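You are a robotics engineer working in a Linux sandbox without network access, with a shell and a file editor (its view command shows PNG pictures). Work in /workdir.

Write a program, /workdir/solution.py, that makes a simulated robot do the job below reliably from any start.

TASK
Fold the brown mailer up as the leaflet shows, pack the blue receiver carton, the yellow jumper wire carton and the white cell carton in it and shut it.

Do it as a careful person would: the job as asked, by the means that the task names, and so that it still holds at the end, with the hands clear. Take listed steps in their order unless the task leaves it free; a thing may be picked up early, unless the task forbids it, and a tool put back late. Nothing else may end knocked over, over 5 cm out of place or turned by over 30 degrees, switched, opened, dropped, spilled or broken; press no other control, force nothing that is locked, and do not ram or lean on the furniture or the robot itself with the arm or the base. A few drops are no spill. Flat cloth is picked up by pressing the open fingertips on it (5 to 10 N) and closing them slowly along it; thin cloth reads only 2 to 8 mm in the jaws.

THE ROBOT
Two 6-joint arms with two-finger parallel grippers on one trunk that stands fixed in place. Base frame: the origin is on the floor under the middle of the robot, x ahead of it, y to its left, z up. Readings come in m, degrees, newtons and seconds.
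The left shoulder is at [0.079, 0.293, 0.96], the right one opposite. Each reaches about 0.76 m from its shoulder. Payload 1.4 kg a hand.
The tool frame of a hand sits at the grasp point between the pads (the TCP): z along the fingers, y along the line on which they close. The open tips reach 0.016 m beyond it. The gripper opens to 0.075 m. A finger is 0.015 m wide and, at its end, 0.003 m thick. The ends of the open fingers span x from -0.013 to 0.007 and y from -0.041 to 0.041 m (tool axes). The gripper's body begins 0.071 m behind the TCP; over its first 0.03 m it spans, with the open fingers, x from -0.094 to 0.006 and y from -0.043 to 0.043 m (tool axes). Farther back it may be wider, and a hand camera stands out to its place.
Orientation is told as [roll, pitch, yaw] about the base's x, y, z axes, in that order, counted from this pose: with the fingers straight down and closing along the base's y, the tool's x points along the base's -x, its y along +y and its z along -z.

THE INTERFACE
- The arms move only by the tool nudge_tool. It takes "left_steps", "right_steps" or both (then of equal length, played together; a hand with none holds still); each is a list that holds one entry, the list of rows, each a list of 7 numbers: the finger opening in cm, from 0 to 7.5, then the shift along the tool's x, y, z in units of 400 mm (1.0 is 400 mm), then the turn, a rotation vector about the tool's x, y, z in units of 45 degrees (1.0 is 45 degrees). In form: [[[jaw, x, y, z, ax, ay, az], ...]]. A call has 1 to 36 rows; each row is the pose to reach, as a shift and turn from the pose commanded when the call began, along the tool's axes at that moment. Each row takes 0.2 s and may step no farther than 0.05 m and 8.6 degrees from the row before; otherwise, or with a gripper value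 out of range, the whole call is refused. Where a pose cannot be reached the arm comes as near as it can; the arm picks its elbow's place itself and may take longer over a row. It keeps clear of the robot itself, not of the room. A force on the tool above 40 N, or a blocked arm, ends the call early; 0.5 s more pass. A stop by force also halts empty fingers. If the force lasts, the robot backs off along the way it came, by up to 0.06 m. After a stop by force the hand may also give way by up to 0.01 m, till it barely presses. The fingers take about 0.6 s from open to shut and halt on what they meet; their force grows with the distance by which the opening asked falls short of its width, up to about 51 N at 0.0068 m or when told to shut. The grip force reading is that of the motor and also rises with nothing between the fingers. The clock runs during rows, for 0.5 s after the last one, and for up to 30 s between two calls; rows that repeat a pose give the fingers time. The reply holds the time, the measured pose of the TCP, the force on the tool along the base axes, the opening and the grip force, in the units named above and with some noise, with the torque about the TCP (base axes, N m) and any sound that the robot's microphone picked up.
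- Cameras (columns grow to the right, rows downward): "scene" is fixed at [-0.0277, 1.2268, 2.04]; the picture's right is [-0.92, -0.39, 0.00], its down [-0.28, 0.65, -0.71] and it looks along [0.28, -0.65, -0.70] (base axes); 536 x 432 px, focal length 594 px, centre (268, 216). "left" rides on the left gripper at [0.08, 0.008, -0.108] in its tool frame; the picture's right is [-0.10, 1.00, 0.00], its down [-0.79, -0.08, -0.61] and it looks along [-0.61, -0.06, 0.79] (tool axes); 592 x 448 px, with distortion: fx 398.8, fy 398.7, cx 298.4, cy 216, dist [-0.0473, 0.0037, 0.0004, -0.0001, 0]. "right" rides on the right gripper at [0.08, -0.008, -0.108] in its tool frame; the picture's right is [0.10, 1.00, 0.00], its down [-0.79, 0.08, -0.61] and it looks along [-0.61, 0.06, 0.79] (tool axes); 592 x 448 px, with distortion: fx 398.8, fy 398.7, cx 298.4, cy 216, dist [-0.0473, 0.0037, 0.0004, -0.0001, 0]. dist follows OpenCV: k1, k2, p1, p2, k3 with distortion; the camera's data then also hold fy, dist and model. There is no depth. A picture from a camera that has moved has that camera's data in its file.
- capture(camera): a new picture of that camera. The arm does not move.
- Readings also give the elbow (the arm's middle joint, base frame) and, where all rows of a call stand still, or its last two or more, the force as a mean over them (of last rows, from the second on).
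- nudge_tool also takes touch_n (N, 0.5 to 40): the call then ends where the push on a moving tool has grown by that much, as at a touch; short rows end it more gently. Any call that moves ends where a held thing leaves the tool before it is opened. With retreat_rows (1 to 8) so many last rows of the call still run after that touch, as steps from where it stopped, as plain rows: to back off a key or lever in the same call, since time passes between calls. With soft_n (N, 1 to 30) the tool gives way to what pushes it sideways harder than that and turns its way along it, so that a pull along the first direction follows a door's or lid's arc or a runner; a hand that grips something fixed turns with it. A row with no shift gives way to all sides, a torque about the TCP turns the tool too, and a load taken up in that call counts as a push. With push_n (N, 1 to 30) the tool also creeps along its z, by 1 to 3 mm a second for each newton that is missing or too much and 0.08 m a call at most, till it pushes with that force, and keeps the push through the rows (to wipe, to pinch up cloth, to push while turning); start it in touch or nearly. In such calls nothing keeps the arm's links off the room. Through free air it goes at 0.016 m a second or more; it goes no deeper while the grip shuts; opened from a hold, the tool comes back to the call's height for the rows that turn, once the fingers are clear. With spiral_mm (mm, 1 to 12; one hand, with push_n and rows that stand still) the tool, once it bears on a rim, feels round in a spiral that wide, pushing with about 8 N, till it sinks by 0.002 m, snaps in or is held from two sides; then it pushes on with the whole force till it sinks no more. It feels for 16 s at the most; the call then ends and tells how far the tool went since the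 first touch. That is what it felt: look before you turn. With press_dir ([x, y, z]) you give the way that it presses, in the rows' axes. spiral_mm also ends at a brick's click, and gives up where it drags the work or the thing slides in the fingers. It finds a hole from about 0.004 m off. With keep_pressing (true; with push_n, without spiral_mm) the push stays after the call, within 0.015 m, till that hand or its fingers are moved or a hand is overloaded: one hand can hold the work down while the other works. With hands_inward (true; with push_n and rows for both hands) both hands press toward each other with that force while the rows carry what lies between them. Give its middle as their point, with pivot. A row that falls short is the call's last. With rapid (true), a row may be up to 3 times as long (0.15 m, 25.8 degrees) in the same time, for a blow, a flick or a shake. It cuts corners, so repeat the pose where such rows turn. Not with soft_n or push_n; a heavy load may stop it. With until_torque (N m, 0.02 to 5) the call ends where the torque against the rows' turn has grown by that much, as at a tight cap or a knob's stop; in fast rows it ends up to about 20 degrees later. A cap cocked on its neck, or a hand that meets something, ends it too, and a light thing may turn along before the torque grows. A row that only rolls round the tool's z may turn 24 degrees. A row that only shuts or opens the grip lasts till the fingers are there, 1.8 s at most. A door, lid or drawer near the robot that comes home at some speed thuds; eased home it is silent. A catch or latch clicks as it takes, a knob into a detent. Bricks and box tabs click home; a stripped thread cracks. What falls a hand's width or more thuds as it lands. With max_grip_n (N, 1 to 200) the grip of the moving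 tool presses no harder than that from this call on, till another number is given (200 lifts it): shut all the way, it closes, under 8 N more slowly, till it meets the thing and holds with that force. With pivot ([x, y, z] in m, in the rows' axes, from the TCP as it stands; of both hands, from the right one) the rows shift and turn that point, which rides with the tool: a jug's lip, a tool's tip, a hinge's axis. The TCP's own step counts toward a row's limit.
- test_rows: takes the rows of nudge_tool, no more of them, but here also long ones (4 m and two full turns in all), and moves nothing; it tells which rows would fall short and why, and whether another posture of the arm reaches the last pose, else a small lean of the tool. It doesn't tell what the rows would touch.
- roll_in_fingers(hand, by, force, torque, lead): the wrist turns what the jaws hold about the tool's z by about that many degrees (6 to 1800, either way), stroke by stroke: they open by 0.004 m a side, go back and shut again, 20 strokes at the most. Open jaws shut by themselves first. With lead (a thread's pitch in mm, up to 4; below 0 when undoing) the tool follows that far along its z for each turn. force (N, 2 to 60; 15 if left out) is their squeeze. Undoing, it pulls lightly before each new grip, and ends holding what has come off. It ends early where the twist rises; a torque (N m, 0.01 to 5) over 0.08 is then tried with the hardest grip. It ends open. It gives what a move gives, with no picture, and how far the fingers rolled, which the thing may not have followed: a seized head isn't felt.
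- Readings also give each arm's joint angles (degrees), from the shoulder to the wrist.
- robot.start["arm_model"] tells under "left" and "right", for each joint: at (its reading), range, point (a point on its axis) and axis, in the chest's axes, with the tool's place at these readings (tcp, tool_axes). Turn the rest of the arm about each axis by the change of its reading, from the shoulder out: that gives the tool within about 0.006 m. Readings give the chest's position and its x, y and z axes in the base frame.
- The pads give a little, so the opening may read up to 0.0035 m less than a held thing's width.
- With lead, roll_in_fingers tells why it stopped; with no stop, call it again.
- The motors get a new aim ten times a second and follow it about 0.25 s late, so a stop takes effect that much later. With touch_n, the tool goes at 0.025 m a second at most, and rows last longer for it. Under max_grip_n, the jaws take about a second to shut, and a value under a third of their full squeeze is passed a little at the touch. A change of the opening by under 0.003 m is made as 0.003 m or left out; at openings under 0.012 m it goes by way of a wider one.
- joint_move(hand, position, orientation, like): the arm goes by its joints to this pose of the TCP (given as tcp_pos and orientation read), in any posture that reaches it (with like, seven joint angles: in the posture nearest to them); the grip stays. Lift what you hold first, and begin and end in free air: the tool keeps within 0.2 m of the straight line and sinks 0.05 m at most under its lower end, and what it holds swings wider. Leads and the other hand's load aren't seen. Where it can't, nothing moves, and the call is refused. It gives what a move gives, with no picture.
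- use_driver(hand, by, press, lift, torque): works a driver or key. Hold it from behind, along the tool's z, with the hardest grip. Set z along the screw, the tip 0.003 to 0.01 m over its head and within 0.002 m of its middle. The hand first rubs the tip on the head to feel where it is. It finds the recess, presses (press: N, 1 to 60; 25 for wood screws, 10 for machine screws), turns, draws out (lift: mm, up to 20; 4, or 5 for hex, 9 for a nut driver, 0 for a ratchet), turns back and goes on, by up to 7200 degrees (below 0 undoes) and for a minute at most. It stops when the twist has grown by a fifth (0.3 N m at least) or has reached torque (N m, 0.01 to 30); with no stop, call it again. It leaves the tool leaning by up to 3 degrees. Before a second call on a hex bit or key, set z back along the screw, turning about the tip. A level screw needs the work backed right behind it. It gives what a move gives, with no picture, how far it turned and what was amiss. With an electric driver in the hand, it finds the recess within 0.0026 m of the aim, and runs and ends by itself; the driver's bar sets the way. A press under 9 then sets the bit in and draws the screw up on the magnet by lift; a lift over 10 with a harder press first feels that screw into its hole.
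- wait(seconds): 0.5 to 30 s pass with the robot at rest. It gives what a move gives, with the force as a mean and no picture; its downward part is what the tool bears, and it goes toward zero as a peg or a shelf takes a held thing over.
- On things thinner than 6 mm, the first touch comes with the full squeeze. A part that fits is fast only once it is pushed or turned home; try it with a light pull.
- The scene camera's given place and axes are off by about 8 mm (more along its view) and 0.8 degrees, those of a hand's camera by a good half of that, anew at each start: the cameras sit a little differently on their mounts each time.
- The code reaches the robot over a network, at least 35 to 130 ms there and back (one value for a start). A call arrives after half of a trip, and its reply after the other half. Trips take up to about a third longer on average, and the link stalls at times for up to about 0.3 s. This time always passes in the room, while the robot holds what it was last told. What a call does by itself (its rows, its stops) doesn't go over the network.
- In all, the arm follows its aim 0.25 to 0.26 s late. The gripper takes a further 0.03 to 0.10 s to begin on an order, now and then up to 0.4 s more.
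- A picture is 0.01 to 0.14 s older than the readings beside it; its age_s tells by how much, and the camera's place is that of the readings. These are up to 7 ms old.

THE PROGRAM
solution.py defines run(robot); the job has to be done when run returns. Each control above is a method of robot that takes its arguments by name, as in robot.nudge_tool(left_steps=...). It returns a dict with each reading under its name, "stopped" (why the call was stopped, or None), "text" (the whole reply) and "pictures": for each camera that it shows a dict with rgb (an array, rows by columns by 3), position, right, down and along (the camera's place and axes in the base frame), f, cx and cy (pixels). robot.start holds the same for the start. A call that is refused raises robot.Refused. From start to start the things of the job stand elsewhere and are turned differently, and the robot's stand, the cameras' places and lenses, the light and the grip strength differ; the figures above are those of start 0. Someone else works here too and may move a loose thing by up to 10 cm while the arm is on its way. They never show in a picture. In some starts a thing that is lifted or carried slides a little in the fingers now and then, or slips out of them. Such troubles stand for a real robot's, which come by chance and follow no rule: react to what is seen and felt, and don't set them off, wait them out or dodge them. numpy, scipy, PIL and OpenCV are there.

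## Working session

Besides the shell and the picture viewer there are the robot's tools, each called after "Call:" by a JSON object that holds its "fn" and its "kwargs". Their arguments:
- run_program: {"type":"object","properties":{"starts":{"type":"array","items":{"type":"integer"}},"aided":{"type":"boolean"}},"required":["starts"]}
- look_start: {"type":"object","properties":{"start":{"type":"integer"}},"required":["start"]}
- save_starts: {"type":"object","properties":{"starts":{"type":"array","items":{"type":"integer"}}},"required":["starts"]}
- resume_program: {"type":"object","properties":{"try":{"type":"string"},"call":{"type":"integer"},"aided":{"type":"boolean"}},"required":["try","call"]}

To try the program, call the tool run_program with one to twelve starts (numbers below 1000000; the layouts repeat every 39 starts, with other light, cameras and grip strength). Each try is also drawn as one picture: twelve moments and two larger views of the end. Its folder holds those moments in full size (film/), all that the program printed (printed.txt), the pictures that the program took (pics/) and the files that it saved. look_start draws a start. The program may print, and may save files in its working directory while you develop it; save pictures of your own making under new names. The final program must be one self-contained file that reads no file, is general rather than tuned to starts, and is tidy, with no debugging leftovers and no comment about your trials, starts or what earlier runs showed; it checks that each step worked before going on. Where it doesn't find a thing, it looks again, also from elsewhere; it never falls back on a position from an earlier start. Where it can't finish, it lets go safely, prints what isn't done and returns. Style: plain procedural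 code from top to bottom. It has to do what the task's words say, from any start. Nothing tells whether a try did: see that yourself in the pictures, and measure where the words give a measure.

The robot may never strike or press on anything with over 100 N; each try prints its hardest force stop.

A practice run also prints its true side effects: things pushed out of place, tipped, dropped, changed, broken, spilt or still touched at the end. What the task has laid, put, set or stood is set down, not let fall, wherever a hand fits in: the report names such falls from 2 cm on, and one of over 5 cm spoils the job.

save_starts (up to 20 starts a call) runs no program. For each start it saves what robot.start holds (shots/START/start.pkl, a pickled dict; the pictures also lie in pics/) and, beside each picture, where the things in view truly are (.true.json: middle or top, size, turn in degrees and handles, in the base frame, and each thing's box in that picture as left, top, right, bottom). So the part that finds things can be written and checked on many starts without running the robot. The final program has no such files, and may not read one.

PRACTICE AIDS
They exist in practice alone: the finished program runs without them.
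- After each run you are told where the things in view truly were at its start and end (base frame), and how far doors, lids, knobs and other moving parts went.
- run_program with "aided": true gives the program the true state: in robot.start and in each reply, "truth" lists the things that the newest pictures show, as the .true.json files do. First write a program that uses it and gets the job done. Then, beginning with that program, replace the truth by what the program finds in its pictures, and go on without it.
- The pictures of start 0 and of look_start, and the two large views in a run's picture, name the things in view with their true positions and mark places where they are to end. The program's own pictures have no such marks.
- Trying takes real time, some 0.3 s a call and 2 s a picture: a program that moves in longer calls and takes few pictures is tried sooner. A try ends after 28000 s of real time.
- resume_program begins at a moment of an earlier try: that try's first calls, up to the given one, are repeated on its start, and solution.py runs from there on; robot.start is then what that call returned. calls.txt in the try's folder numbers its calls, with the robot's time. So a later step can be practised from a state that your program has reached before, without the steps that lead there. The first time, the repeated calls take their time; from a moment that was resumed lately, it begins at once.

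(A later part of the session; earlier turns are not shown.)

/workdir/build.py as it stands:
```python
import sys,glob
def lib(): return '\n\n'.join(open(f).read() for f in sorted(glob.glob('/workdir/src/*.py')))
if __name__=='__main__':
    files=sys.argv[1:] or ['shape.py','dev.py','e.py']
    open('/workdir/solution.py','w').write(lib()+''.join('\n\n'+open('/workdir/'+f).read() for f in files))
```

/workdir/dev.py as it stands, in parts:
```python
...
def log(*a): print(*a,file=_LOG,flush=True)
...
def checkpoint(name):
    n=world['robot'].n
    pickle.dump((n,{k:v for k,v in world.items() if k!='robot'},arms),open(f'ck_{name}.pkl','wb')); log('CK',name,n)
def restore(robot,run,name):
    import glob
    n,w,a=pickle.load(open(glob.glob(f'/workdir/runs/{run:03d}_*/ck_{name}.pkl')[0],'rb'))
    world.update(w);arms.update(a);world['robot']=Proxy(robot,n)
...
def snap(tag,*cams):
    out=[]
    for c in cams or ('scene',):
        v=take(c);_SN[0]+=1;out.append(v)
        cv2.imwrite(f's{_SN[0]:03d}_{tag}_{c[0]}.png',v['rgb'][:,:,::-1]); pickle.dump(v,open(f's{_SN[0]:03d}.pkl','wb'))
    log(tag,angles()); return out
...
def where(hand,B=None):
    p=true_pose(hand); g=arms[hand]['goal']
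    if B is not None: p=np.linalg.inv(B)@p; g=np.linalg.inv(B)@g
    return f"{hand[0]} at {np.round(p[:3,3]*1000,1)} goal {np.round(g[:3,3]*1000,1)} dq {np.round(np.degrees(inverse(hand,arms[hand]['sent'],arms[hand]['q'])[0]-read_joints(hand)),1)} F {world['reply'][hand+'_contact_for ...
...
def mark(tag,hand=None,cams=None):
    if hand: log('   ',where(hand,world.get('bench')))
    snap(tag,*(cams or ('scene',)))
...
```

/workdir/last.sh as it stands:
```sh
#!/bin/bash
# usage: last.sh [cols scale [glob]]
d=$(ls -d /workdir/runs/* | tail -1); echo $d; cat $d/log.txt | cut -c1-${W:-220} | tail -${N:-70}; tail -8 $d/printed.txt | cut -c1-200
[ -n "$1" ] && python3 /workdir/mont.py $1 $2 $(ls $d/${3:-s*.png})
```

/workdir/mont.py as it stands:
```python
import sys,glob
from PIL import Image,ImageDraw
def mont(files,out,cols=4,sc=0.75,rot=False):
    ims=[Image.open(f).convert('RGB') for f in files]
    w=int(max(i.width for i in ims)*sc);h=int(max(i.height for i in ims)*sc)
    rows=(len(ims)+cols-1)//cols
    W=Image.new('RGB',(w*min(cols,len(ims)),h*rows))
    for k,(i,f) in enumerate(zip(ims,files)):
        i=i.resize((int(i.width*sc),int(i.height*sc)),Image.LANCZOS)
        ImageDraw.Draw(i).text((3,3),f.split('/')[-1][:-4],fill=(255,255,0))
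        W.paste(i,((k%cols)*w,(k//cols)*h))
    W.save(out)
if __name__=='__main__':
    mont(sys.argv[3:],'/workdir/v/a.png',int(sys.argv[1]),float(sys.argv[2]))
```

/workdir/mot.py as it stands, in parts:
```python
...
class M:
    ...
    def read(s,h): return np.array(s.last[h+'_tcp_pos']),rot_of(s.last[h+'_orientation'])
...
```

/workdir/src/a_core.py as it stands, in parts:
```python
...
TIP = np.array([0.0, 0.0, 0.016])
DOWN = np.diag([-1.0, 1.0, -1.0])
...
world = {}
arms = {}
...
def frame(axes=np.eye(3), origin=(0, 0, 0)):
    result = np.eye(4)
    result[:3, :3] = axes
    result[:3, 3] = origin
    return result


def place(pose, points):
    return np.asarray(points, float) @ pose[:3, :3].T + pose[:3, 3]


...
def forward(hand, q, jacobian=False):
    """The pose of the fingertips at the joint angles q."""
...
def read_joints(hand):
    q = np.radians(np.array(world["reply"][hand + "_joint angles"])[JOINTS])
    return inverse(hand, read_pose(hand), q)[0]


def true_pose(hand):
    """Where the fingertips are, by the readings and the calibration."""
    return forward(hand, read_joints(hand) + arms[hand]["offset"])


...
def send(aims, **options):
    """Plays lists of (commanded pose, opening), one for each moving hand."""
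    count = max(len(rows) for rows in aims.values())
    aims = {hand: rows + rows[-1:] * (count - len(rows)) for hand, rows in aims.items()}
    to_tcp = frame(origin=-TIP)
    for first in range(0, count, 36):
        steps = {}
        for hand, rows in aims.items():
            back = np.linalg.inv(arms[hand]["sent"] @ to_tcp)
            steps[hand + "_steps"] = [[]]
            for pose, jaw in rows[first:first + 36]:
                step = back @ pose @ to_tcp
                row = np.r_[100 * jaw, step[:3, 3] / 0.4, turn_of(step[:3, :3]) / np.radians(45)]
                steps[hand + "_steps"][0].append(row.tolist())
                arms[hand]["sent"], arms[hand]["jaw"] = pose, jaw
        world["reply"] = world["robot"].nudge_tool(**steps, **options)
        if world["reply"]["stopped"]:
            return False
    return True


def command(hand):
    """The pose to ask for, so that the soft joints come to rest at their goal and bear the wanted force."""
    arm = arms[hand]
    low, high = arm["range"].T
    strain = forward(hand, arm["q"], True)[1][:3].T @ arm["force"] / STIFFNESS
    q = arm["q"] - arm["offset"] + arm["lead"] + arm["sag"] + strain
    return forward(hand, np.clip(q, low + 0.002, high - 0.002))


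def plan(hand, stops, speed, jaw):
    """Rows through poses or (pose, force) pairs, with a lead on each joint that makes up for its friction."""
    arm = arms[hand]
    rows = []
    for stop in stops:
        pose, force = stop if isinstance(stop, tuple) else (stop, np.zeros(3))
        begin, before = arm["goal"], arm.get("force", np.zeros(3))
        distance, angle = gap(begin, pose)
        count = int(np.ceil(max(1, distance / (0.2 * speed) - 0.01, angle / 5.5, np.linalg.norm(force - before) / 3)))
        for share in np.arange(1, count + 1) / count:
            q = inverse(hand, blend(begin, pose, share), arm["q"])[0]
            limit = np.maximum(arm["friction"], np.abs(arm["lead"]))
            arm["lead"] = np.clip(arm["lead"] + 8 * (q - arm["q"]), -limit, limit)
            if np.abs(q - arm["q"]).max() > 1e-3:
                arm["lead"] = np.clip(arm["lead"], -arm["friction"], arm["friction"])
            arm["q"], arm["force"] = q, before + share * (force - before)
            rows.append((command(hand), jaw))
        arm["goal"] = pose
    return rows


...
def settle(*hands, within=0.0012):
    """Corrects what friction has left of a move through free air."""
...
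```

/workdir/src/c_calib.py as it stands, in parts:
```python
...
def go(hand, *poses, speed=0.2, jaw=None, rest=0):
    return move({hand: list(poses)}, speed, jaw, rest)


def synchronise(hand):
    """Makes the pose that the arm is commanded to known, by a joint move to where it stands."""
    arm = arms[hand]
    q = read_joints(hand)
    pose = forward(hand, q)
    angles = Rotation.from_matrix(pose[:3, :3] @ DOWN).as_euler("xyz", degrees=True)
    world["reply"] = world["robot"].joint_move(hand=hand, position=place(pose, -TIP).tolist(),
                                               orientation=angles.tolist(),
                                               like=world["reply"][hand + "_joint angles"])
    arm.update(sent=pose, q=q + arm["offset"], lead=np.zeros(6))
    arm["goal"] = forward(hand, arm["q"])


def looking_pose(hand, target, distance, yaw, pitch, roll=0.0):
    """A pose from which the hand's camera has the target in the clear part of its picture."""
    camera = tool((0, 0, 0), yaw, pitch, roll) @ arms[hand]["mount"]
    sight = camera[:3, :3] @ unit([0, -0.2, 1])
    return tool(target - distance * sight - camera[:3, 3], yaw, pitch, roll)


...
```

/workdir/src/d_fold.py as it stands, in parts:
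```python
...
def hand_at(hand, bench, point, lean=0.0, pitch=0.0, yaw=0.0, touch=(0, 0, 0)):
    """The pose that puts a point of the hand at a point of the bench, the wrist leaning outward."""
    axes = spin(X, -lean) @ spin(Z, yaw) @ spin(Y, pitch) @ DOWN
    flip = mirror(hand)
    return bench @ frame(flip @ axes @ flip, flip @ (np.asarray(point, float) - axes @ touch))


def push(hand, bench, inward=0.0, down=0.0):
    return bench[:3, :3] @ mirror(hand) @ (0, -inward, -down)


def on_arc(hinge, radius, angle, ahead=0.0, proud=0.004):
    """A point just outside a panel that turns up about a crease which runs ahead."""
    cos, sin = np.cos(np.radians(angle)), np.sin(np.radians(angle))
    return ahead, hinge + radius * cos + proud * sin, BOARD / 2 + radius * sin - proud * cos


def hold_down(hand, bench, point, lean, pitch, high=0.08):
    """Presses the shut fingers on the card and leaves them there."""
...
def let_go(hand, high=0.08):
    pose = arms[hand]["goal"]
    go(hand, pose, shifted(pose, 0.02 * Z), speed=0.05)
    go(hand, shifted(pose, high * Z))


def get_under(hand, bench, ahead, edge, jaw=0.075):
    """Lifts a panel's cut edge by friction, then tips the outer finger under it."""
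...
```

Call:
{"fn": "resume_program", "kwargs": {"try": "028_start2", "call": 57, "aided": true}}

```text
start 2: the program ran to its end; ended at 150 s after 15 calls; force stops 0; side effects: spares box is still touched; picture: runs/029_start2/film.png
truly, at the start (base frame, m): brown mailer middle [0.432, 0.118, 0.741], turned -93.0 degrees; blue receiver carton middle [0.301, -0.089, 0.748], turned 82.0 degrees; brown mailer inside top [0.436, 0.118, 0.743], turned -93.0 degrees; yellow jumper wire carton middle [0.376, -0.183, 0.748], turned 23.0 degrees; white cell carton middle [0.542, -0.108, 0.749], turned 130.0 degrees; brown mailer front wall middle [0.347, 0.122, 0.741], turned to 0.0 degrees (shut 90.0, open 0.0); brown mailer right inner wall middle [0.423, -0.073, 0.741], turned to 0.0 degrees (shut 90.0, open 0.0); brown mailer left front ear middle [0.354, 0.233, 0.741], turned to -0.0 degrees (shut 90.0, open 0.0); brown mailer right front ear middle [0.343, 0.011, 0.741], turned to -0.0 degrees (shut 90.0, open 0.0); brown mailer right wall top middle [0.424, -0.039, 0.741], turned to 0.0 degrees (shut 90.0, open 0.0); brown mailer left outer wall middle [0.438, 0.24, 0.741], turned to -0.0 degrees (shut 90.0, open 0.0); brown mailer right outer wall middle [0.426, -0.004, 0.741], turned to -0.0 degrees (shut 90.0, open 0.0); brown mailer left wall top middle [0.44, 0.275, 0.741], turned to 0.0 degrees (shut 90.0, open 0.0); brown mailer back wall middle [0.518, 0.114, 0.741], turned to -0.0 degrees (shut 90.0, open 0.0); brown mailer left inner wall middle [0.442, 0.309, 0.741], turned to 0.0 degrees (shut 90.0, open 0.0); brown mailer right back ear middle [0.511, 0.003, 0.741], turned to 0.0 degrees (shut 90.0, open 0.0)
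truly, at the end (base frame, m): brown mailer middle [0.412, 0.135, 0.741], turned -9.0 degrees; brown mailer inside top [0.413, 0.139, 0.743], turned -9.0 degrees; white cell carton middle [0.542, -0.108, 0.749], turned 130.0 degrees; brown mailer front wall middle [0.398, 0.051, 0.742], turned to 1.3 degrees (shut 90.0, open 0.0); brown mailer lid middle [0.424, 0.208, 0.855], turned to 1.0 degrees (shut 90.0, open 0.0); brown mailer back wall middle [0.422, 0.194, 0.773], turned to 79.6 degrees (shut 90.0, open 0.0); brown mailer left lid wing middle [0.323, 0.225, 0.855], turned to 0.0 degrees (shut 90.0, open 0.0); brown mailer tuck flap middle [0.427, 0.221, 0.934], turned to 1.3 degrees (shut 90.0, open 0.0); brown mailer left front ear middle [0.289, 0.071, 0.742], turned to 0.2 degrees (shut 90.0, open 0.0); brown mailer right front ear middle [0.508, 0.034, 0.742], turned to 0.0 degrees (shut 90.0, open 0.0); brown mailer right lid wing middle [0.526, 0.191, 0.855], turned to 0.1 degrees (shut 90.0, open 0.0); brown mailer left outer wall middle [0.291, 0.155, 0.742], turned to 0.0 degrees (shut 90.0, open 0.0); brown mailer right outer wall middle [0.533, 0.115, 0.742], turned to 0.0 degrees (shut 90.0, open 0.0); brown mailer left back ear middle [0.312, 0.213, 0.771], turned to -1.0 degrees (shut 90.0, open 0.0); brown mailer right back ear middle [0.532, 0.176, 0.771], turned to -1.0 degrees (shut 90.0, open 0.0); brown mailer left wall top middle [0.257, 0.161, 0.742], turned to 0.3 degrees (shut 90.0, open 0.0)
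truly, parts that move: brown mailer front wall turns from 90 (shut) to 0 (open) degrees: 0 at the start, 0 to 1.3 on the way, 1.3 at the end; brown mailer right inner wall turns from 90 (shut) to 0 (open) degrees: 0 at the start, 0 to 0 on the way, -0 at the end; brown mailer left front ear turns from 90 (shut) to 0 (open) degrees: -0 at the start, -0 to 0.2 on the way, 0.2 at the end; brown mailer right front ear turns from 90 (shut) to 0 (open) degrees: -0 at the start, -0 to -0 on the way, 0 at the end; brown mailer right wall top turns from 90 (shut) to 0 (open) degrees: 0 at the start, 0 to 0 on the way, -0 at the end; brown mailer left outer wall turns from 90 (shut) to 0 (open) degrees: -0 at the start, -0 to 0.2 on the way, 0 at the end; brown mailer right outer wall turns from 90 (shut) to 0 (open) degrees: -0 at the start, -0 to 0.1 on the way, 0 at the end; brown mailer left wall top turns from 90 (shut) to 0 (open) degrees: 0 at the start, 0 to 0.4 on the way, 0.3 at the end
```

```bash
cd /workdir && ./last.sh 3 0.9
```

```text
/workdir/runs/029_start2
    l at [  1.7 -58.9 223.2] goal [  0.  -59.8 223. ] dq [ 0.3 -1.8  1.2 -1.5  0.7  0.4] F [5.8, 0.8, 0.7]
raised bw=107 fw=1 ld=9 tf=4 | [0.412, 0.135, 0.741] -9.0 t0
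    l at [  6.7 215.7 202.8] goal [  0.  212.9 203.1] dq [-0.3  1.7 -1.2  2.7  1.3 -1.4] F [-8.0, -6.2, -0.5]
let bw=50 fw=1 ld=1 tf=1 | [0.412, 0.135, 0.741] -9.0 t0
    l at [-6.6 90.5 31.9] goal [-0.  92.2 34. ] dq [ 0.2 -2.4  0.9 -3.1 -1.5  2.1] F [5.6, 4.6, -4.5]
at bw=50 fw=1 ld=1 tf=1 | [0.412, 0.135, 0.741] -9.0 t0
    l at [-0.3 56.7 50.3] goal [-0.  49.3 51.4] dq [ 0.9 -1.7  0.9 -1.7  0.2  1.4] F [6.7, 1.9, -0.9]
100 bw=88 fw=1 ld=2 tf=1 | [0.412, 0.135, 0.741] -9.0 t0
    l at [-0.3 24.4 33.1] goal [-0.  13.7 31.4] dq [ 0.9  1.9  1.2 -3.  -1.   1. ] F [-0.6, 3.4, 5.3]
over bw=135 fw=1 lbe=-1 ld=1 rbe=-1 tf=1 | [0.412, 0.135, 0.741] -9.0 t0
    l at [ -9.9 121.8  83.8] goal [-10.4 119.7  86.7] dq [-0.2 -1.6 -1.7  2.3  0.4 -1.3] F [0.0, -0.5, -4.1]
set bw=80 fw=1 lbe=-1 ld=1 rbe=-1 tf=1 | [0.412, 0.135, 0.741] -9.0 t0
CK back 72
```

View /workdir/v/a.png

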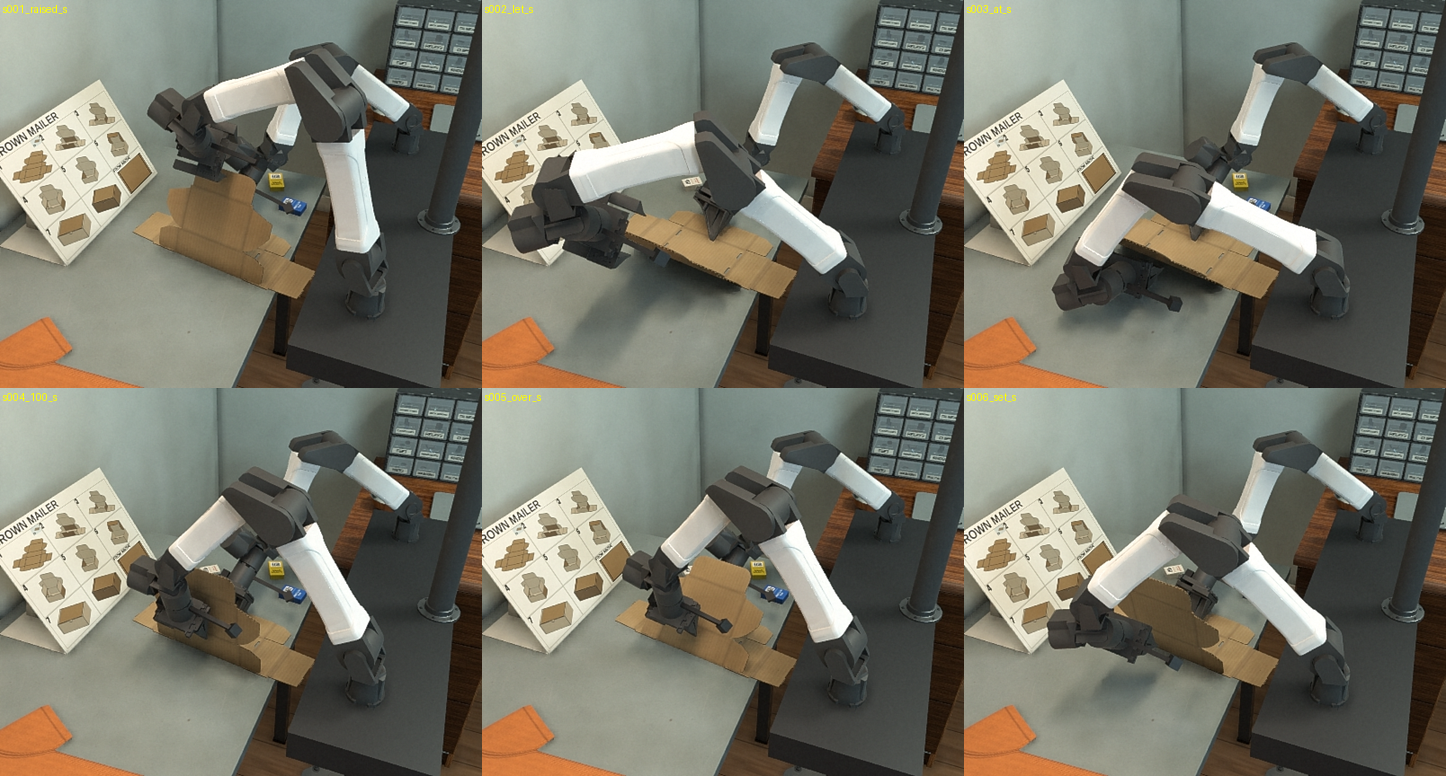

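```bash
cd /workdir && cat > e.py <<'E'
def wall_at(hand,bench,ahead,hinge,radius,angle,jaw,lean=50,pitch=-15):
    return hand_at(hand, bench, on_arc(hinge, radius, angle, ahead, 0.0015), lean, pitch, 0, (0, jaw / 2, 0))
def normal(hand,bench,angle,f): return push(hand,bench,f*np.sin(np.radians(angle)),-f*np.cos(np.radians(angle)))
def run(robot):
    restore(robot,29,'back'); bench=world['bench']
    let_go('right',0.06)
    go('right',hand_at('right',bench,(-0.03,0.14,0.08),15),jaw=0.022)
    go('left',hand_at('left',bench,(0.0,0.16,0.27),10,-10),hand_at('left',bench,(0.035,0.012,0.27),0,-10))
    hold_down('left',bench,(0.035,0.012),0,-10)
    mark('hold','left',('scene','right'))
    j=0.022
    get_under('right',bench,-0.03,0.1166,j); checkpoint('under')
    for part in (np.linspace(20,90,8),np.linspace(90,145,8)):
        go('right',*[(wall_at('right',bench,-0.03,0.054,0.05,a,j),normal('right',bench,a,3)) for a in part],speed=0.06,rest=2)
        mark('up','right',('scene','left'))
    world["robot"].wait(seconds=25)
    go('right',*[wall_at('right',bench,-0.03,0.054,0.05,a,j) for a in np.linspace(145,70,8)],wall_at('right',bench,-0.03,0.054,0.09,70,j),speed=0.06,rest=2)
    mark('set','right'); checkpoint('front')
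E
python3 build.py
```

```text
(no output)
```

Call:
{"fn": "resume_program", "kwargs": {"try": "029_start2", "call": 72, "aided": true}}

```text
start 2: the program ran to its end; ended at 217 s after 31 calls; force stops 0; side effects: spares box is still touched; picture: runs/030_start2/film.png
truly, at the start (base frame, m): brown mailer middle [0.432, 0.118, 0.741], turned -93.0 degrees; blue receiver carton middle [0.301, -0.089, 0.748], turned 82.0 degrees; brown mailer inside top [0.436, 0.118, 0.743], turned -93.0 degrees; yellow jumper wire carton middle [0.376, -0.183, 0.748], turned 23.0 degrees; white cell carton middle [0.542, -0.108, 0.749], turned 130.0 degrees; brown mailer front wall middle [0.347, 0.122, 0.741], turned to 0.0 degrees (shut 90.0, open 0.0); brown mailer right inner wall middle [0.423, -0.073, 0.741], turned to 0.0 degrees (shut 90.0, open 0.0); brown mailer left front ear middle [0.354, 0.233, 0.741], turned to -0.0 degrees (shut 90.0, open 0.0); brown mailer right front ear middle [0.343, 0.011, 0.741], turned to -0.0 degrees (shut 90.0, open 0.0); brown mailer right wall top middle [0.424, -0.039, 0.741], turned to 0.0 degrees (shut 90.0, open 0.0); brown mailer left outer wall middle [0.438, 0.24, 0.741], turned to -0.0 degrees (shut 90.0, open 0.0); brown mailer right outer wall middle [0.426, -0.004, 0.741], turned to -0.0 degrees (shut 90.0, open 0.0); brown mailer left wall top middle [0.44, 0.275, 0.741], turned to 0.0 degrees (shut 90.0, open 0.0); brown mailer back wall middle [0.518, 0.114, 0.741], turned to -0.0 degrees (shut 90.0, open 0.0); brown mailer left inner wall middle [0.442, 0.309, 0.741], turned to 0.0 degrees (shut 90.0, open 0.0); brown mailer right back ear middle [0.511, 0.003, 0.741], turned to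 0.0 degrees (shut 90.0, open 0.0)
truly, at the end (base frame, m): brown mailer middle [0.412, 0.135, 0.741], turned -9.0 degrees; blue receiver carton middle [0.301, -0.089, 0.748], turned 82.0 degrees; brown mailer inside top [0.413, 0.139, 0.743], turned -9.0 degrees; yellow jumper wire carton middle [0.376, -0.183, 0.748], turned 23.0 degrees; white cell carton middle [0.542, -0.108, 0.749], turned 130.0 degrees; brown mailer back wall middle [0.422, 0.194, 0.773], turned to 79.5 degrees (shut 90.0, open 0.0); brown mailer right outer wall middle [0.533, 0.115, 0.742], turned to 0.0 degrees (shut 90.0, open 0.0); brown mailer right back ear middle [0.532, 0.176, 0.771], turned to -1.0 degrees (shut 90.0, open 0.0); brown mailer front wall middle [0.398, 0.051, 0.742], turned to 1.1 degrees (shut 90.0, open 0.0); brown mailer lid middle [0.425, 0.209, 0.855], turned to 1.0 degrees (shut 90.0, open 0.0); brown mailer right front ear middle [0.508, 0.034, 0.742], turned to 0.0 degrees (shut 90.0, open 0.0); brown mailer right wall top middle [0.568, 0.109, 0.742], turned to -0.0 degrees (shut 90.0, open 0.0); brown mailer left front ear middle [0.289, 0.071, 0.742], turned to 0.1 degrees (shut 90.0, open 0.0); brown mailer right lid wing middle [0.526, 0.192, 0.855], turned to 0.1 degrees (shut 90.0, open 0.0); brown mailer left back ear middle [0.313, 0.213, 0.771], turned to -1.0 degrees (shut 90.0, open 0.0); brown mailer left outer wall middle [0.292, 0.155, 0.742], turned to 0.0 degrees (shut 90.0, open 0.0)
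truly, parts that move: brown mailer front wall turns from 90 (shut) to 0 (open) degrees: 0 at the start, 0 to 1.3 on the way, 1.1 at the end; brown mailer right inner wall turns from 90 (shut) to 0 (open) degrees: 0 at the start, 0 to 0 on the way, -0 at the end; brown mailer left front ear turns from 90 (shut) to 0 (open) degrees: -0 at the start, -0 to 0.2 on the way, 0.1 at the end; brown mailer right front ear turns from 90 (shut) to 0 (open) degrees: -0 at the start, -0 to -0 on the way, 0 at the end; brown mailer right wall top turns from 90 (shut) to 0 (open) degrees: 0 at the start, 0 to 0 on the way, -0 at the end; brown mailer left outer wall turns from 90 (shut) to 0 (open) degrees: -0 at the start, -0 to 0.2 on the way, 0 at the end; brown mailer right outer wall turns from 90 (shut) to 0 (open) degrees: -0 at the start, -0 to 0.1 on the way, 0 at the end; brown mailer left wall top turns from 90 (shut) to 0 (open) degrees: 0 at the start, 0 to 0.3 on the way, 0.3 at the end
```

```bash
cd /workdir && ./last.sh 4 0.7
```

```text
/workdir/runs/030_start2
    l at [29.2 11.6  2.3] goal [35. 12.  4.] dq [ 0.   6.1  2.2 -1.1  1.4  0.6] F [-4.3, 1.9, 20.1]
hold bw=80 fw=1 lbe=-1 ld=1 rbe=-1 | [0.412, 0.135, 0.741] -9.0 t0
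    r at [ -34.3 -103.2    5.3] goal [ -36.5 -106.8    2.8] dq [ 1.   2.3 -4.4 -1.1 -2.5  1.6] F [-6.4, -8.4, 1.1]
touch bw=80 fw=1 lbe=-1 ld=1 rbe=-1 | [0.412, 0.135, 0.741] -9.0 t0
    r at [-31.6 -89.6  26.6] goal [ -36.5 -105.8   18.8] dq [ 0.8 -0.1 -3.9  1.  -0.8  1.2] F [0.7, -1.3, -3.1]
up bw=80 fw=1 lbe=-1 ld=1 rbe=-1 | [0.412, 0.135, 0.741] -9.0 t0
    r at [-32.2 -98.   25.4] goal [-34.8 -94.5  23.6] dq [ 0.2  2.1 -2.9  2.3 -1.  -0.7] F [-5.0, -2.3, 2.9]
under bw=80 fw=1 lbe=-1 ld=1 rbe=-1 | [0.412, 0.135, 0.741] -9.0 t0
CK under 94
    r at [-28.6 -42.7  71. ] goal [-30.  -48.4  59.9] dq [ 0.7  2.  -3.   2.7  0.9  1.1] F [-3.9, -4.0, 2.5]
up bw=80 fw=1 lbe=-1 ld=1 rbe=-1 | [0.412, 0.135, 0.741] -9.0 t0
    r at [-34.5 -18.1  29. ] goal [-30.   -6.8  39.8] dq [ 0.8  2.5 -3.7  1.2  1.1  0.9] F [-4.2, -4.9, 3.4]
up bw=80 fw=1 lbe=-1 ld=1 rbe=-1 | [0.412, 0.135, 0.741] -9.0 t0
    r at [-26.3 -78.2 100.8] goal [-30.  -79.1  94. ] dq [-0.  -0.2 -1.2  2.1 -0.7 -0.8] F [3.3, 4.2, -3.7]
set bw=80 fw=1 lbe=-1 ld=1 rbe=-1 | [0.412, 0.135, 0.741] -9.0 t0
CK front 103
```

View /workdir/v/a.png

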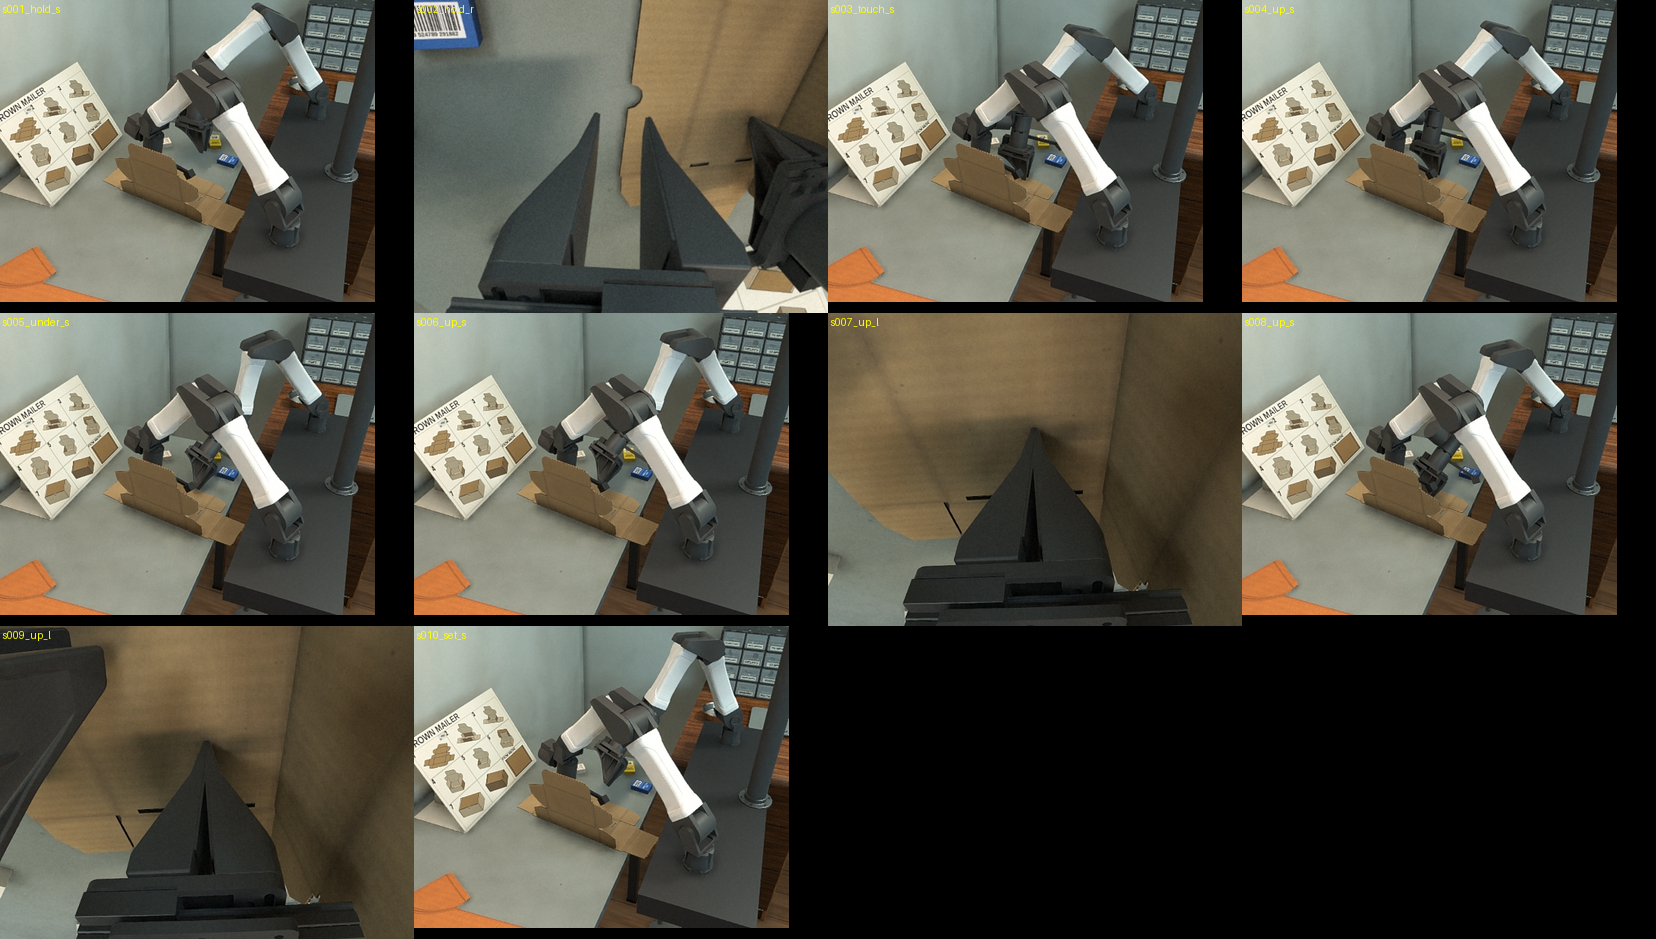

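```bash
cd /workdir && grep -n "" runs/030_start2/calls.txt | sed -n 73,96p | cut -c1-150; cat > e.py <<'E'
def run(robot):
    restore(robot,29,'back'); bench=world['bench']
    let_go('right',0.06)
    go('right',hand_at('right',bench,(-0.03,0.14,0.08),15),jaw=0.022)
    go('left',hand_at('left',bench,(0.0,0.16,0.27),10,-10),hand_at('left',bench,(0.035,0.012,0.27),0,-10))
    hold_down('left',bench,(0.035,0.012),0,-10)
    checkpoint('held')
    hand='right'; jaw=0.022; ahead=-0.03; edge=0.1166
    first = np.degrees(np.arcsin(0.006 / jaw))
    def at(out, up, lean=first, pitch=0.0, yaw=-8.0):
        return hand_at(hand, bench, (ahead, edge + out, up), lean, pitch, yaw, (-0.005, jaw / 2, 0))
    def pt(): 
        p=np.linalg.inv(bench)@true_pose(hand); return np.round(place(p,[(-0.005,-jaw/2,0),(0.0065,-jaw/2,0)])*1000,1).tolist()
    go(hand, at(0.010, 0.06), jaw=jaw, rest=2)
    go(hand, at(0.010, 0.01), rest=2)
    settle(hand); log(pt())
    go(hand, at(0.008, 0.001), (at(0.006, 0), push(hand, bench, 0, 4)), speed=0.03, rest=1); log(pt())
    go(hand, (at(0, 0), push(hand, bench, 4, 4)), (at(0, 0), push(hand, bench, 9, 4)), speed=0.03, rest=1); log(pt()); mark('t',hand,('right',))
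    go(hand, (at(0, 0), push(hand, bench, 8, 1)), speed=0.03, rest=1); log(pt())
    for z in (2,4,6,8,10,13):
        go(hand, (at(0, z/1000), push(hand, bench, 8, 0)), speed=0.03, rest=1); log(pt()); mark('z%d'%z,hand,('right',))
E
python3 build.py
```

```text
73:73 152.3 s nudge_tool
74:74 153.2 s nudge_tool
75:75 155.3 s nudge_tool
76:76 158.2 s nudge_tool
77:77 160.5 s nudge_tool
78:78 161.7 s nudge_tool
79:79 164.4 s nudge_tool
80:80 164.5 s capture
81:81 164.7 s capture
82:82 166.2 s nudge_tool
83:83 167.6 s nudge_tool
84:84 168.9 s nudge_tool
85:85 170.1 s nudge_tool
86:86 171.3 s nudge_tool
87:87 172.6 s nudge_tool
88:88 174.2 s nudge_tool
89:89 176.1 s nudge_tool
90:90 176.2 s capture
91:91 177.7 s nudge_tool
92:92 177.8 s capture
93:93 181.9 s nudge_tool
94:94 182.1 s capture
95:95 184.8 s nudge_tool
96:96 184.9 s capture
```

Call:
{"fn": "resume_program", "kwargs": {"try": "029_start2", "call": 72, "aided": true}}

```text
start 2: the program ran to its end; ended at 185 s after 29 calls; force stops 0; side effects: spares box is still touched; spares box front is still touched; picture: runs/031_start2/film.png
truly, at the start (base frame, m): brown mailer middle [0.432, 0.118, 0.741], turned -93.0 degrees; blue receiver carton middle [0.301, -0.089, 0.748], turned 82.0 degrees; brown mailer inside top [0.436, 0.118, 0.743], turned -93.0 degrees; yellow jumper wire carton middle [0.376, -0.183, 0.748], turned 23.0 degrees; white cell carton middle [0.542, -0.108, 0.749], turned 130.0 degrees; brown mailer front wall middle [0.347, 0.122, 0.741], turned to 0.0 degrees (shut 90.0, open 0.0); brown mailer right inner wall middle [0.423, -0.073, 0.741], turned to 0.0 degrees (shut 90.0, open 0.0); brown mailer left front ear middle [0.354, 0.233, 0.741],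 turned to -0.0 degrees (shut 90.0, open 0.0); brown mailer right front ear middle [0.343, 0.011, 0.741], turned to -0.0 degrees (shut 90.0, open 0.0); brown mailer right wall top middle [0.424, -0.039, 0.741], turned to 0.0 degrees (shut 90.0, open 0.0); brown mailer left outer wall middle [0.438, 0.24, 0.741], turned to -0.0 degrees (shut 90.0, open 0.0); brown mailer right outer wall middle [0.426, -0.004, 0.741], turned to -0.0 degrees (shut 90.0, open 0.0); brown mailer left wall top middle [0.44, 0.275, 0.741], turned to 0.0 degrees (shut 90.0, open 0.0); brown mailer back wall middle [0.518, 0.114, 0.741], turned to -0.0 degrees (shut 90.0, open 0.0); brown mailer left inner wall middle [0.442, 0.309, 0.741], turned to 0.0 degrees (shut 90.0, open 0.0); brown mailer right back ear middle [0.511, 0.003, 0.741], turned to 0.0 degrees (shut 90.0, open 0.0)
truly, at the end (base frame, m): brown mailer middle [0.412, 0.136, 0.741], turned -10.0 degrees; blue receiver carton middle [0.301, -0.089, 0.748], turned 82.0 degrees; brown mailer inside top [0.413, 0.14, 0.743], turned -10.0 degrees; yellow jumper wire carton middle [0.376, -0.183, 0.748], turned 23.0 degrees; white cell carton middle [0.542, -0.108, 0.749], turned 130.0 degrees; brown mailer front wall middle [0.398, 0.052, 0.744], turned to 4.2 degrees (shut 90.0, open 0.0); brown mailer back wall middle [0.422, 0.195, 0.773], turned to 79.5 degrees (shut 90.0, open 0.0); brown mailer left front ear middle [0.289, 0.071, 0.744], turned to 0.1 degrees (shut 90.0, open 0.0); brown mailer right outer wall middle [0.533, 0.115, 0.741], turned to 0.0 degrees (shut 90.0, open 0.0); brown mailer right back ear middle [0.532, 0.176, 0.771], turned to -1.0 degrees (shut 90.0, open 0.0); brown mailer lid middle [0.425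, 0.209, 0.855], turned to 1.0 degrees (shut 90.0, open 0.0); brown mailer right front ear middle [0.508, 0.034, 0.744], turned to 0.0 degrees (shut 90.0, open 0.0); brown mailer right lid wing middle [0.526, 0.192, 0.855], turned to 0.1 degrees (shut 90.0, open 0.0); brown mailer left outer wall middle [0.292, 0.156, 0.742], turned to 0.0 degrees (shut 90.0, open 0.0); brown mailer left back ear middle [0.313, 0.213, 0.771], turned to -1.0 degrees (shut 90.0, open 0.0); brown mailer right inner wall middle [0.601, 0.104, 0.742], turned to -0.0 degrees (shut 90.0, open 0.0)
truly, parts that move: brown mailer front wall turns from 90 (shut) to 0 (open) degrees: 0 at the start, 0 to 4.2 on the way, 4.2 at the end; brown mailer right inner wall turns from 90 (shut) to 0 (open) degrees: 0 at the start, 0 to 0 on the way, -0 at the end; brown mailer left front ear turns from 90 (shut) to 0 (open) degrees: -0 at the start, -0 to 0.2 on the way, 0.1 at the end; brown mailer right front ear turns from 90 (shut) to 0 (open) degrees: -0 at the start, -0 to -0 on the way, 0 at the end; brown mailer right wall top turns from 90 (shut) to 0 (open) degrees: 0 at the start, 0 to 0 on the way, 0 at the end; brown mailer left outer wall turns from 90 (shut) to 0 (open) degrees: -0 at the start, -0 to -0 on the way, 0 at the end; brown mailer right outer wall turns from 90 (shut) to 0 (open) degrees: -0 at the start, -0 to -0 on the way, 0 at the end; brown mailer left wall top turns from 90 (shut) to 0 (open) degrees: 0 at the start, 0 to 0.3 on the way, 0.3 at the end
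```

```bash
cd /workdir && ./last.sh 4 0.7
```

```text
/workdir/runs/031_start2
CK held 79
[[-29.2, -126.7, 8.8], [-40.5, -128.2, 8.3]]
[[-27.9, -125.5, 0.7], [-39.2, -127.0, 0.1]]
[[-26.9, -112.3, 2.4], [-38.3, -113.8, 1.7]]
    r at [ -33.4 -102.6    5.3] goal [ -36.5 -106.8    2.8] dq [ 1.7  2.8 -4.2 -5.2 -3.2  2.4] F [-5.5, -9.8, 4.8]
t bw=80 fw=1 lbe=-1 ld=1 rbe=-1 tf=1 | [0.412, 0.135, 0.741] -9.0 t0
[[-26.8, -112.2, 2.9], [-38.2, -113.6, 2.2]]
[[-26.2, -111.5, 3.9], [-37.6, -112.9, 3.1]]
    r at [ -32.7 -101.7    6.8] goal [ -36.5 -106.8    4.8] dq [ 1.5 -0.4 -4.6 -4.2 -4.   2.3] F [2.2, -4.3, -2.2]
z2 bw=80 fw=1 lbe=-1 ld=1 rbe=-1 | [0.412, 0.135, 0.741] -9.0 t0
[[-26.2, -111.3, 4.4], [-37.5, -112.7, 3.6]]
    r at [ -32.6 -101.5    7.3] goal [ -36.5 -106.8    6.8] dq [ 1.5 -1.3 -4.6 -4.  -4.   2.3] F [1.3, -5.1, -3.8]
z4 bw=80 fw=1 lbe=-1 ld=1 rbe=-1 | [0.412, 0.135, 0.741] -10.0 t0
[[-26.1, -111.4, 5.0], [-37.5, -112.8, 4.2]]
    r at [ -32.6 -101.6    7.9] goal [ -36.5 -106.8    8.8] dq [ 1.5 -1.4 -4.7 -3.7 -4.   2.2] F [1.9, -4.2, -4.9]
z6 bw=80 fw=2 lbe=-1 ld=1 rbe=-1 | [0.412, 0.136, 0.741] -10.0 t0
[[-26.1, -111.5, 5.3], [-37.5, -112.9, 4.5]]
    r at [ -32.6 -101.7    8.2] goal [ -36.5 -106.8   10.8] dq [ 1.5 -1.6 -4.8 -3.4 -4.   2.2] F [0.8, -4.2, -4.8]
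z8 bw=80 fw=2 lbe=-1 ld=1 rbe=-1 | [0.412, 0.136, 0.741] -10.0 t0
[[-26.2, -111.7, 7.0], [-37.6, -113.1, 6.2]]
    r at [ -32.6 -101.9    9.9] goal [ -36.5 -106.8   12.8] dq [ 1.6 -1.6 -4.9 -3.4 -4.   2.2] F [-0.2, -6.0, -5.8]
z10 bw=80 fw=3 lbe=-1 ld=1 rbe=-1 | [0.412, 0.136, 0.741] -10.0 t0
[[-26.1, -111.4, 7.8], [-37.5, -112.8, 7.0]]
    r at [ -32.6 -101.6   10.7] goal [ -36.5 -106.8   15.8] dq [ 1.5 -1.9 -4.9 -3.1 -4.   2.2] F [-0.6, -5.0, -5.6]
z13 bw=80 fw=4 lbe=-1 ld=1 rbe=-1 | [0.412, 0.136, 0.741] -10.0 t0
```

```bash
cd /workdir && cat > e.py <<'E'
def run(robot):
    restore(robot,31,'held'); bench=world['bench']
    go('left',(arms['left']['goal'],-23*Z),rest=2); log(where('left',bench))
    hand='right'; jaw=0.04; ahead=-0.03; edge=0.1166
    first = np.degrees(np.arcsin(0.005 / jaw))
    def at(out, up, lean=first, pitch=0.0, yaw=-8.0):
        return hand_at(hand, bench, (ahead, edge + out, up), lean, pitch, yaw, (-0.005, jaw / 2, 0))
    def pt(): 
        p=np.linalg.inv(bench)@true_pose(hand); return np.round(place(p,[(-0.005,-jaw/2,0),(0.0065,-jaw/2,0)])*1000,1).tolist()
    go(hand, at(0.010, 0.06), jaw=jaw, rest=2)
    go(hand, at(0.010, 0.01), rest=2)
    settle(hand); log(pt())
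    go(hand, at(0.008, 0.001), (at(0.006, 0), push(hand, bench, 0, 4)), speed=0.03, rest=1); log(pt())
    go(hand, (at(0, 0), push(hand, bench, 5, 4)), speed=0.03, rest=1); log(pt()); mark('t',hand,('right',))
    go(hand, (at(-0.002, 0), push(hand, bench, 12, 4)), speed=0.03, rest=1); log(pt()); mark('t',hand,('right',))
    for z in (0,4,8,12,16,20,24):
        go(hand, (at(-0.004, z/1000), push(hand, bench, 12, -2)), speed=0.03, rest=1); log(pt(),world['reply']['right_contact_force']); snap('z%d'%z,'right')
E
python3 build.py
```

```text
(no output)
```

Call:
{"fn": "resume_program", "kwargs": {"try": "031_start2", "call": 79, "aided": true}}

```text
start 2: the program crashed; ended at 174 s after 8 calls; force stops 1, the hardest at 40 N; side effects: spares box is still touched; picture: runs/032_start2/film.png
truly, at the start (base frame, m): brown mailer middle [0.432, 0.118, 0.741], turned -93.0 degrees; blue receiver carton middle [0.301, -0.089, 0.748], turned 82.0 degrees; brown mailer inside top [0.436, 0.118, 0.743], turned -93.0 degrees; yellow jumper wire carton middle [0.376, -0.183, 0.748], turned 23.0 degrees; white cell carton middle [0.542, -0.108, 0.749], turned 130.0 degrees; brown mailer front wall middle [0.347, 0.122, 0.741], turned to 0.0 degrees (shut 90.0, open 0.0); brown mailer right inner wall middle [0.423, -0.073, 0.741], turned to 0.0 degrees (shut 90.0, open 0.0); brown mailer left front ear middle [0.354, 0.233, 0.741], turned to -0.0 degrees (shut 90.0, open 0.0); brown mailer right front ear middle [0.343, 0.011, 0.741], turned to -0.0 degrees (shut 90.0, open 0.0); brown mailer right wall top middle [0.424, -0.039, 0.741], turned to 0.0 degrees (shut 90.0, open 0.0); brown mailer left outer wall middle [0.438, 0.24, 0.741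], turned to -0.0 degrees (shut 90.0, open 0.0); brown mailer right outer wall middle [0.426, -0.004, 0.741], turned to -0.0 degrees (shut 90.0, open 0.0); brown mailer left wall top middle [0.44, 0.275, 0.741], turned to 0.0 degrees (shut 90.0, open 0.0); brown mailer back wall middle [0.518, 0.114, 0.741], turned to -0.0 degrees (shut 90.0, open 0.0); brown mailer left inner wall middle [0.442, 0.309, 0.741], turned to 0.0 degrees (shut 90.0, open 0.0); brown mailer right back ear middle [0.511, 0.003, 0.741], turned to 0.0 degrees (shut 90.0, open 0.0)
truly, at the end (base frame, m): brown mailer middle [0.412, 0.135, 0.741], turned -9.0 degrees; blue receiver carton middle [0.301, -0.089, 0.748], turned 82.0 degrees; brown mailer inside top [0.413, 0.139, 0.743], turned -9.0 degrees; yellow jumper wire carton middle [0.376, -0.183, 0.748], turned 23.0 degrees; white cell carton middle [0.542, -0.108, 0.749], turned 130.0 degrees; brown mailer front wall middle [0.398, 0.051, 0.742], turned to 1.2 degrees (shut 90.0, open 0.0); brown mailer back wall middle [0.422, 0.194, 0.773], turned to 79.6 degrees (shut 90.0, open 0.0); brown mailer left front ear middle [0.289, 0.071, 0.742], turned to 0.1 degrees (shut 90.0, open 0.0); brown mailer right outer wall middle [0.533, 0.115, 0.742], turned to 0.0 degrees (shut 90.0, open 0.0); brown mailer right back ear middle [0.532, 0.176, 0.771], turned to -1.0 degrees (shut 90.0, open 0.0); brown mailer lid middle [0.425, 0.208, 0.855], turned to 1.0 degrees (shut 90.0, open 0.0); brown mailer right front ear middle [0.508, 0.034, 0.742], turned to 0.0 degrees (shut 90.0, open 0.0); brown mailer right lid wing middle [0.526, 0.191, 0.855], turned to 0.1 degrees (shut 90.0, open 0.0); brown mailer left outer wall middle [0.292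, 0.155, 0.742], turned to 0.0 degrees (shut 90.0, open 0.0); brown mailer left back ear middle [0.312, 0.213, 0.771], turned to -1.0 degrees (shut 90.0, open 0.0); brown mailer right inner wall middle [0.601, 0.104, 0.742], turned to -0.0 degrees (shut 90.0, open 0.0)
truly, parts that move: brown mailer front wall turns from 90 (shut) to 0 (open) degrees: 0 at the start, 0 to 1.3 on the way, 1.2 at the end; brown mailer right inner wall turns from 90 (shut) to 0 (open) degrees: 0 at the start, 0 to 0 on the way, -0 at the end; brown mailer left front ear turns from 90 (shut) to 0 (open) degrees: -0 at the start, -0 to 0.2 on the way, 0.1 at the end; brown mailer right front ear turns from 90 (shut) to 0 (open) degrees: -0 at the start, -0 to -0 on the way, 0 at the end; brown mailer right wall top turns from 90 (shut) to 0 (open) degrees: 0 at the start, 0 to 0 on the way, 0 at the end; brown mailer left outer wall turns from 90 (shut) to 0 (open) degrees: -0 at the start, -0 to -0 on the way, 0 at the end; brown mailer right outer wall turns from 90 (shut) to 0 (open) degrees: -0 at the start, -0 to -0 on the way, 0 at the end; brown mailer left wall top turns from 90 (shut) to 0 (open) degrees: 0 at the start, 0 to 0.3 on the way, 0.3 at the end
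Traceback (most recent call last):
  File "solution.py", line 821, in run
    go(hand, at(0.008, 0.001), (at(0.006, 0), push(hand, bench, 0, 4)), speed=0.03, rest=1); log(pt())
    ~~^^^^^^^^^^^^^^^^^^^^^^^^^^^^^^^^^^^^^^^^^^^^^^^^^^^^^^^^^^^^^^^^^^^^^^^^^^^^^^^^^^^^^
  File "solution.py", line 492, in go
    return move({hand: list(poses)}, speed, jaw, rest)
  File "solution.py", line 799, in move
    if not ok and not o: raise Unfinished('stopped')
                         ^^^^^^^^^^^^^^^^^^^^^^^^^^^
<run_path>.Unfinished: stopped
```

```bash
cd /workdir && ./last.sh 4 0.7
```

```text
/workdir/runs/032_start2
l at [29.8 10.9  1. ] goal [35. 12.  4.] dq [-0.   7.8  3.4 -0.9  1.6  0.5] F [-2.1, 0.7, 26.8]
  ! 82  right hand out of reach, approached as far as the arm can: row 2 (row 2: the arm would meet the other arm; short by 0.003 m and 0.0 degrees)
  ! 83  right hand out of reach, approached as far as the arm can: row 1 (row 1: the arm would meet the other arm; short by 0.009 m and 3.0 degrees)
  ! 86  right hand out of reach, approached as far as the arm can: row 1 (row 1: the arm would meet the other arm; short by 0.025 m and 3.0 degrees)
[[-32.9, -132.7, 5.4], [-44.3, -134.3, 5.3]]
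  ! 87 stopped in row 3 (right hand): the force on the tool passed its limit at 40 N (the readings are from after the stop); the commanded pose is now the measured one stops so far: 1, the hardest at 40 N / stopped in ro
    go(hand, at(0.008, 0.001), (at(0.006, 0), push(hand, bench, 0, 4)), speed=0.03, rest=1); log(pt())
    ~~^^^^^^^^^^^^^^^^^^^^^^^^^^^^^^^^^^^^^^^^^^^^^^^^^^^^^^^^^^^^^^^^^^^^^^^^^^^^^^^^^^^^^
  File "solution.py", line 492, in go
    return move({hand: list(poses)}, speed, jaw, rest)
  File "solution.py", line 799, in move
    if not ok and not o: raise Unfinished('stopped')
                         ^^^^^^^^^^^^^^^^^^^^^^^^^^^
<run_path>.Unfinished: stoppedls: cannot access '/workdir/runs/032_start2/s*.png': No such file or directory
Traceback (most recent call last):
  File "/workdir/mont.py", line 14, in <module>
    mont(sys.argv[3:],'/workdir/v/a.png',int(sys.argv[1]),float(sys.argv[2]))
    ~~~~^^^^^^^^^^^^^^^^^^^^^^^^^^^^^^^^^^^^^^^^^^^^^^^^^^^^^^^^^^^^^^^^^^^^^
  File "/workdir/mont.py", line 5, in mont
    w=int(max(i.width for i in ims)*sc);h=int(max(i.height for i in ims)*sc)
          ~~~^^^^^^^^^^^^^^^^^^^^^^
ValueError: max() iterable argument is empty
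```

```bash
cd /workdir
python3 - <<'E'
s=open('/workdir/src/a_core.py').read()
old=s[s.index("        world[\"reply\"] = world[\"robot\"].nudge_tool(**steps, **options)"):s.index("def command(hand):")]
new='''        reply = world["reply"] = world["robot"].nudge_tool(**steps, **options)
        if reply["stopped"] or "out of reach" in reply["text"]:
            for hand in aims:
                synchronise(hand)
            return False
    return True


def synchronise(hand):
    """Makes the pose that the arm is commanded to known, by a joint move to where it stands."""
    arm = arms[hand]
    q = read_joints(hand)
    pose = forward(hand, q)
    angles = Rotation.from_matrix(pose[:3, :3] @ DOWN).as_euler("xyz", degrees=True)
    world["reply"] = world["robot"].joint_move(hand=hand, position=place(pose, -TIP).tolist(),
                                               orientation=angles.tolist(),
                                               like=world["reply"][hand + "_joint angles"])
    arm.update(sent=pose, q=q + arm["offset"], lead=np.zeros(6), force=np.zeros(3))
    arm["goal"] = forward(hand, arm["q"])


'''
s=s.replace(old,new).replace('arm.get("force", np.zeros(3))','arm["force"]')
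open('/workdir/src/a_core.py','w').write(s)
s=open('/workdir/src/c_calib.py').read()
s=s[:s.index('def synchronise')]+s[s.index('def looking_pose'):]
open('/workdir/src/c_calib.py','w').write(s)
E
cat > e.py <<'E'
def normal(hand,bench,angle,f): return push(hand,bench,f*np.sin(np.radians(angle)),-f*np.cos(np.radians(angle)))
def run(robot):
    restore(robot,29,'back'); bench=world['bench']
    let_go('right',0.05)
    def R(a,r=0.048): return hand_at('right', bench, on_arc(0.054, r, a, 0.03), np.clip(115 - a, 50, 62), -10)
    go('right',hand_at('right',bench,(0.03,0.16,0.05),62,-10))
    def L(a,r=0.195): return hand_at('left', bench, on_arc(0.054, r, a, 0,-0.004), 0, -10)
    go('left',hand_at('left',bench,(0.0,0.16,0.27),10,-10),L(96,0.26),L(96))
    go('left',*[L(a) for a in np.linspace(96,52,10)],speed=0.08,rest=2)
    mark('tilt','left',('scene','right'))
    go('right',hand_at('right',bench,(0.03,0.13,0.012),62,-10),hand_at('right',bench,(0.03,0.102,0.005),62,-10),rest=1); settle('right')
    go('left',*[L(a) for a in np.linspace(52,100,10)],speed=0.08,rest=2)
    mark('untilt','right',('scene','right'))
    hold_down('left',bench,(-0.02,0.012),0,-10)
    mark('hold','right',('scene','right')); checkpoint('under')
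    for part in (np.linspace(10,40,4),np.linspace(40,90,6),np.linspace(90,146,8)):
        go('right',*[(R(a),normal('right',bench,a,3)) for a in part],speed=0.06,rest=2)
        mark('up','right',('scene','left'))
    world["robot"].wait(seconds=25)
    go('right',*[R(a) for a in np.linspace(146,66,8)],R(66)@frame(origin=(0,0,-0.05)),speed=0.06,rest=2)
    mark('set','right'); checkpoint('front')
E
python3 build.py
```

```text
(no output)
```

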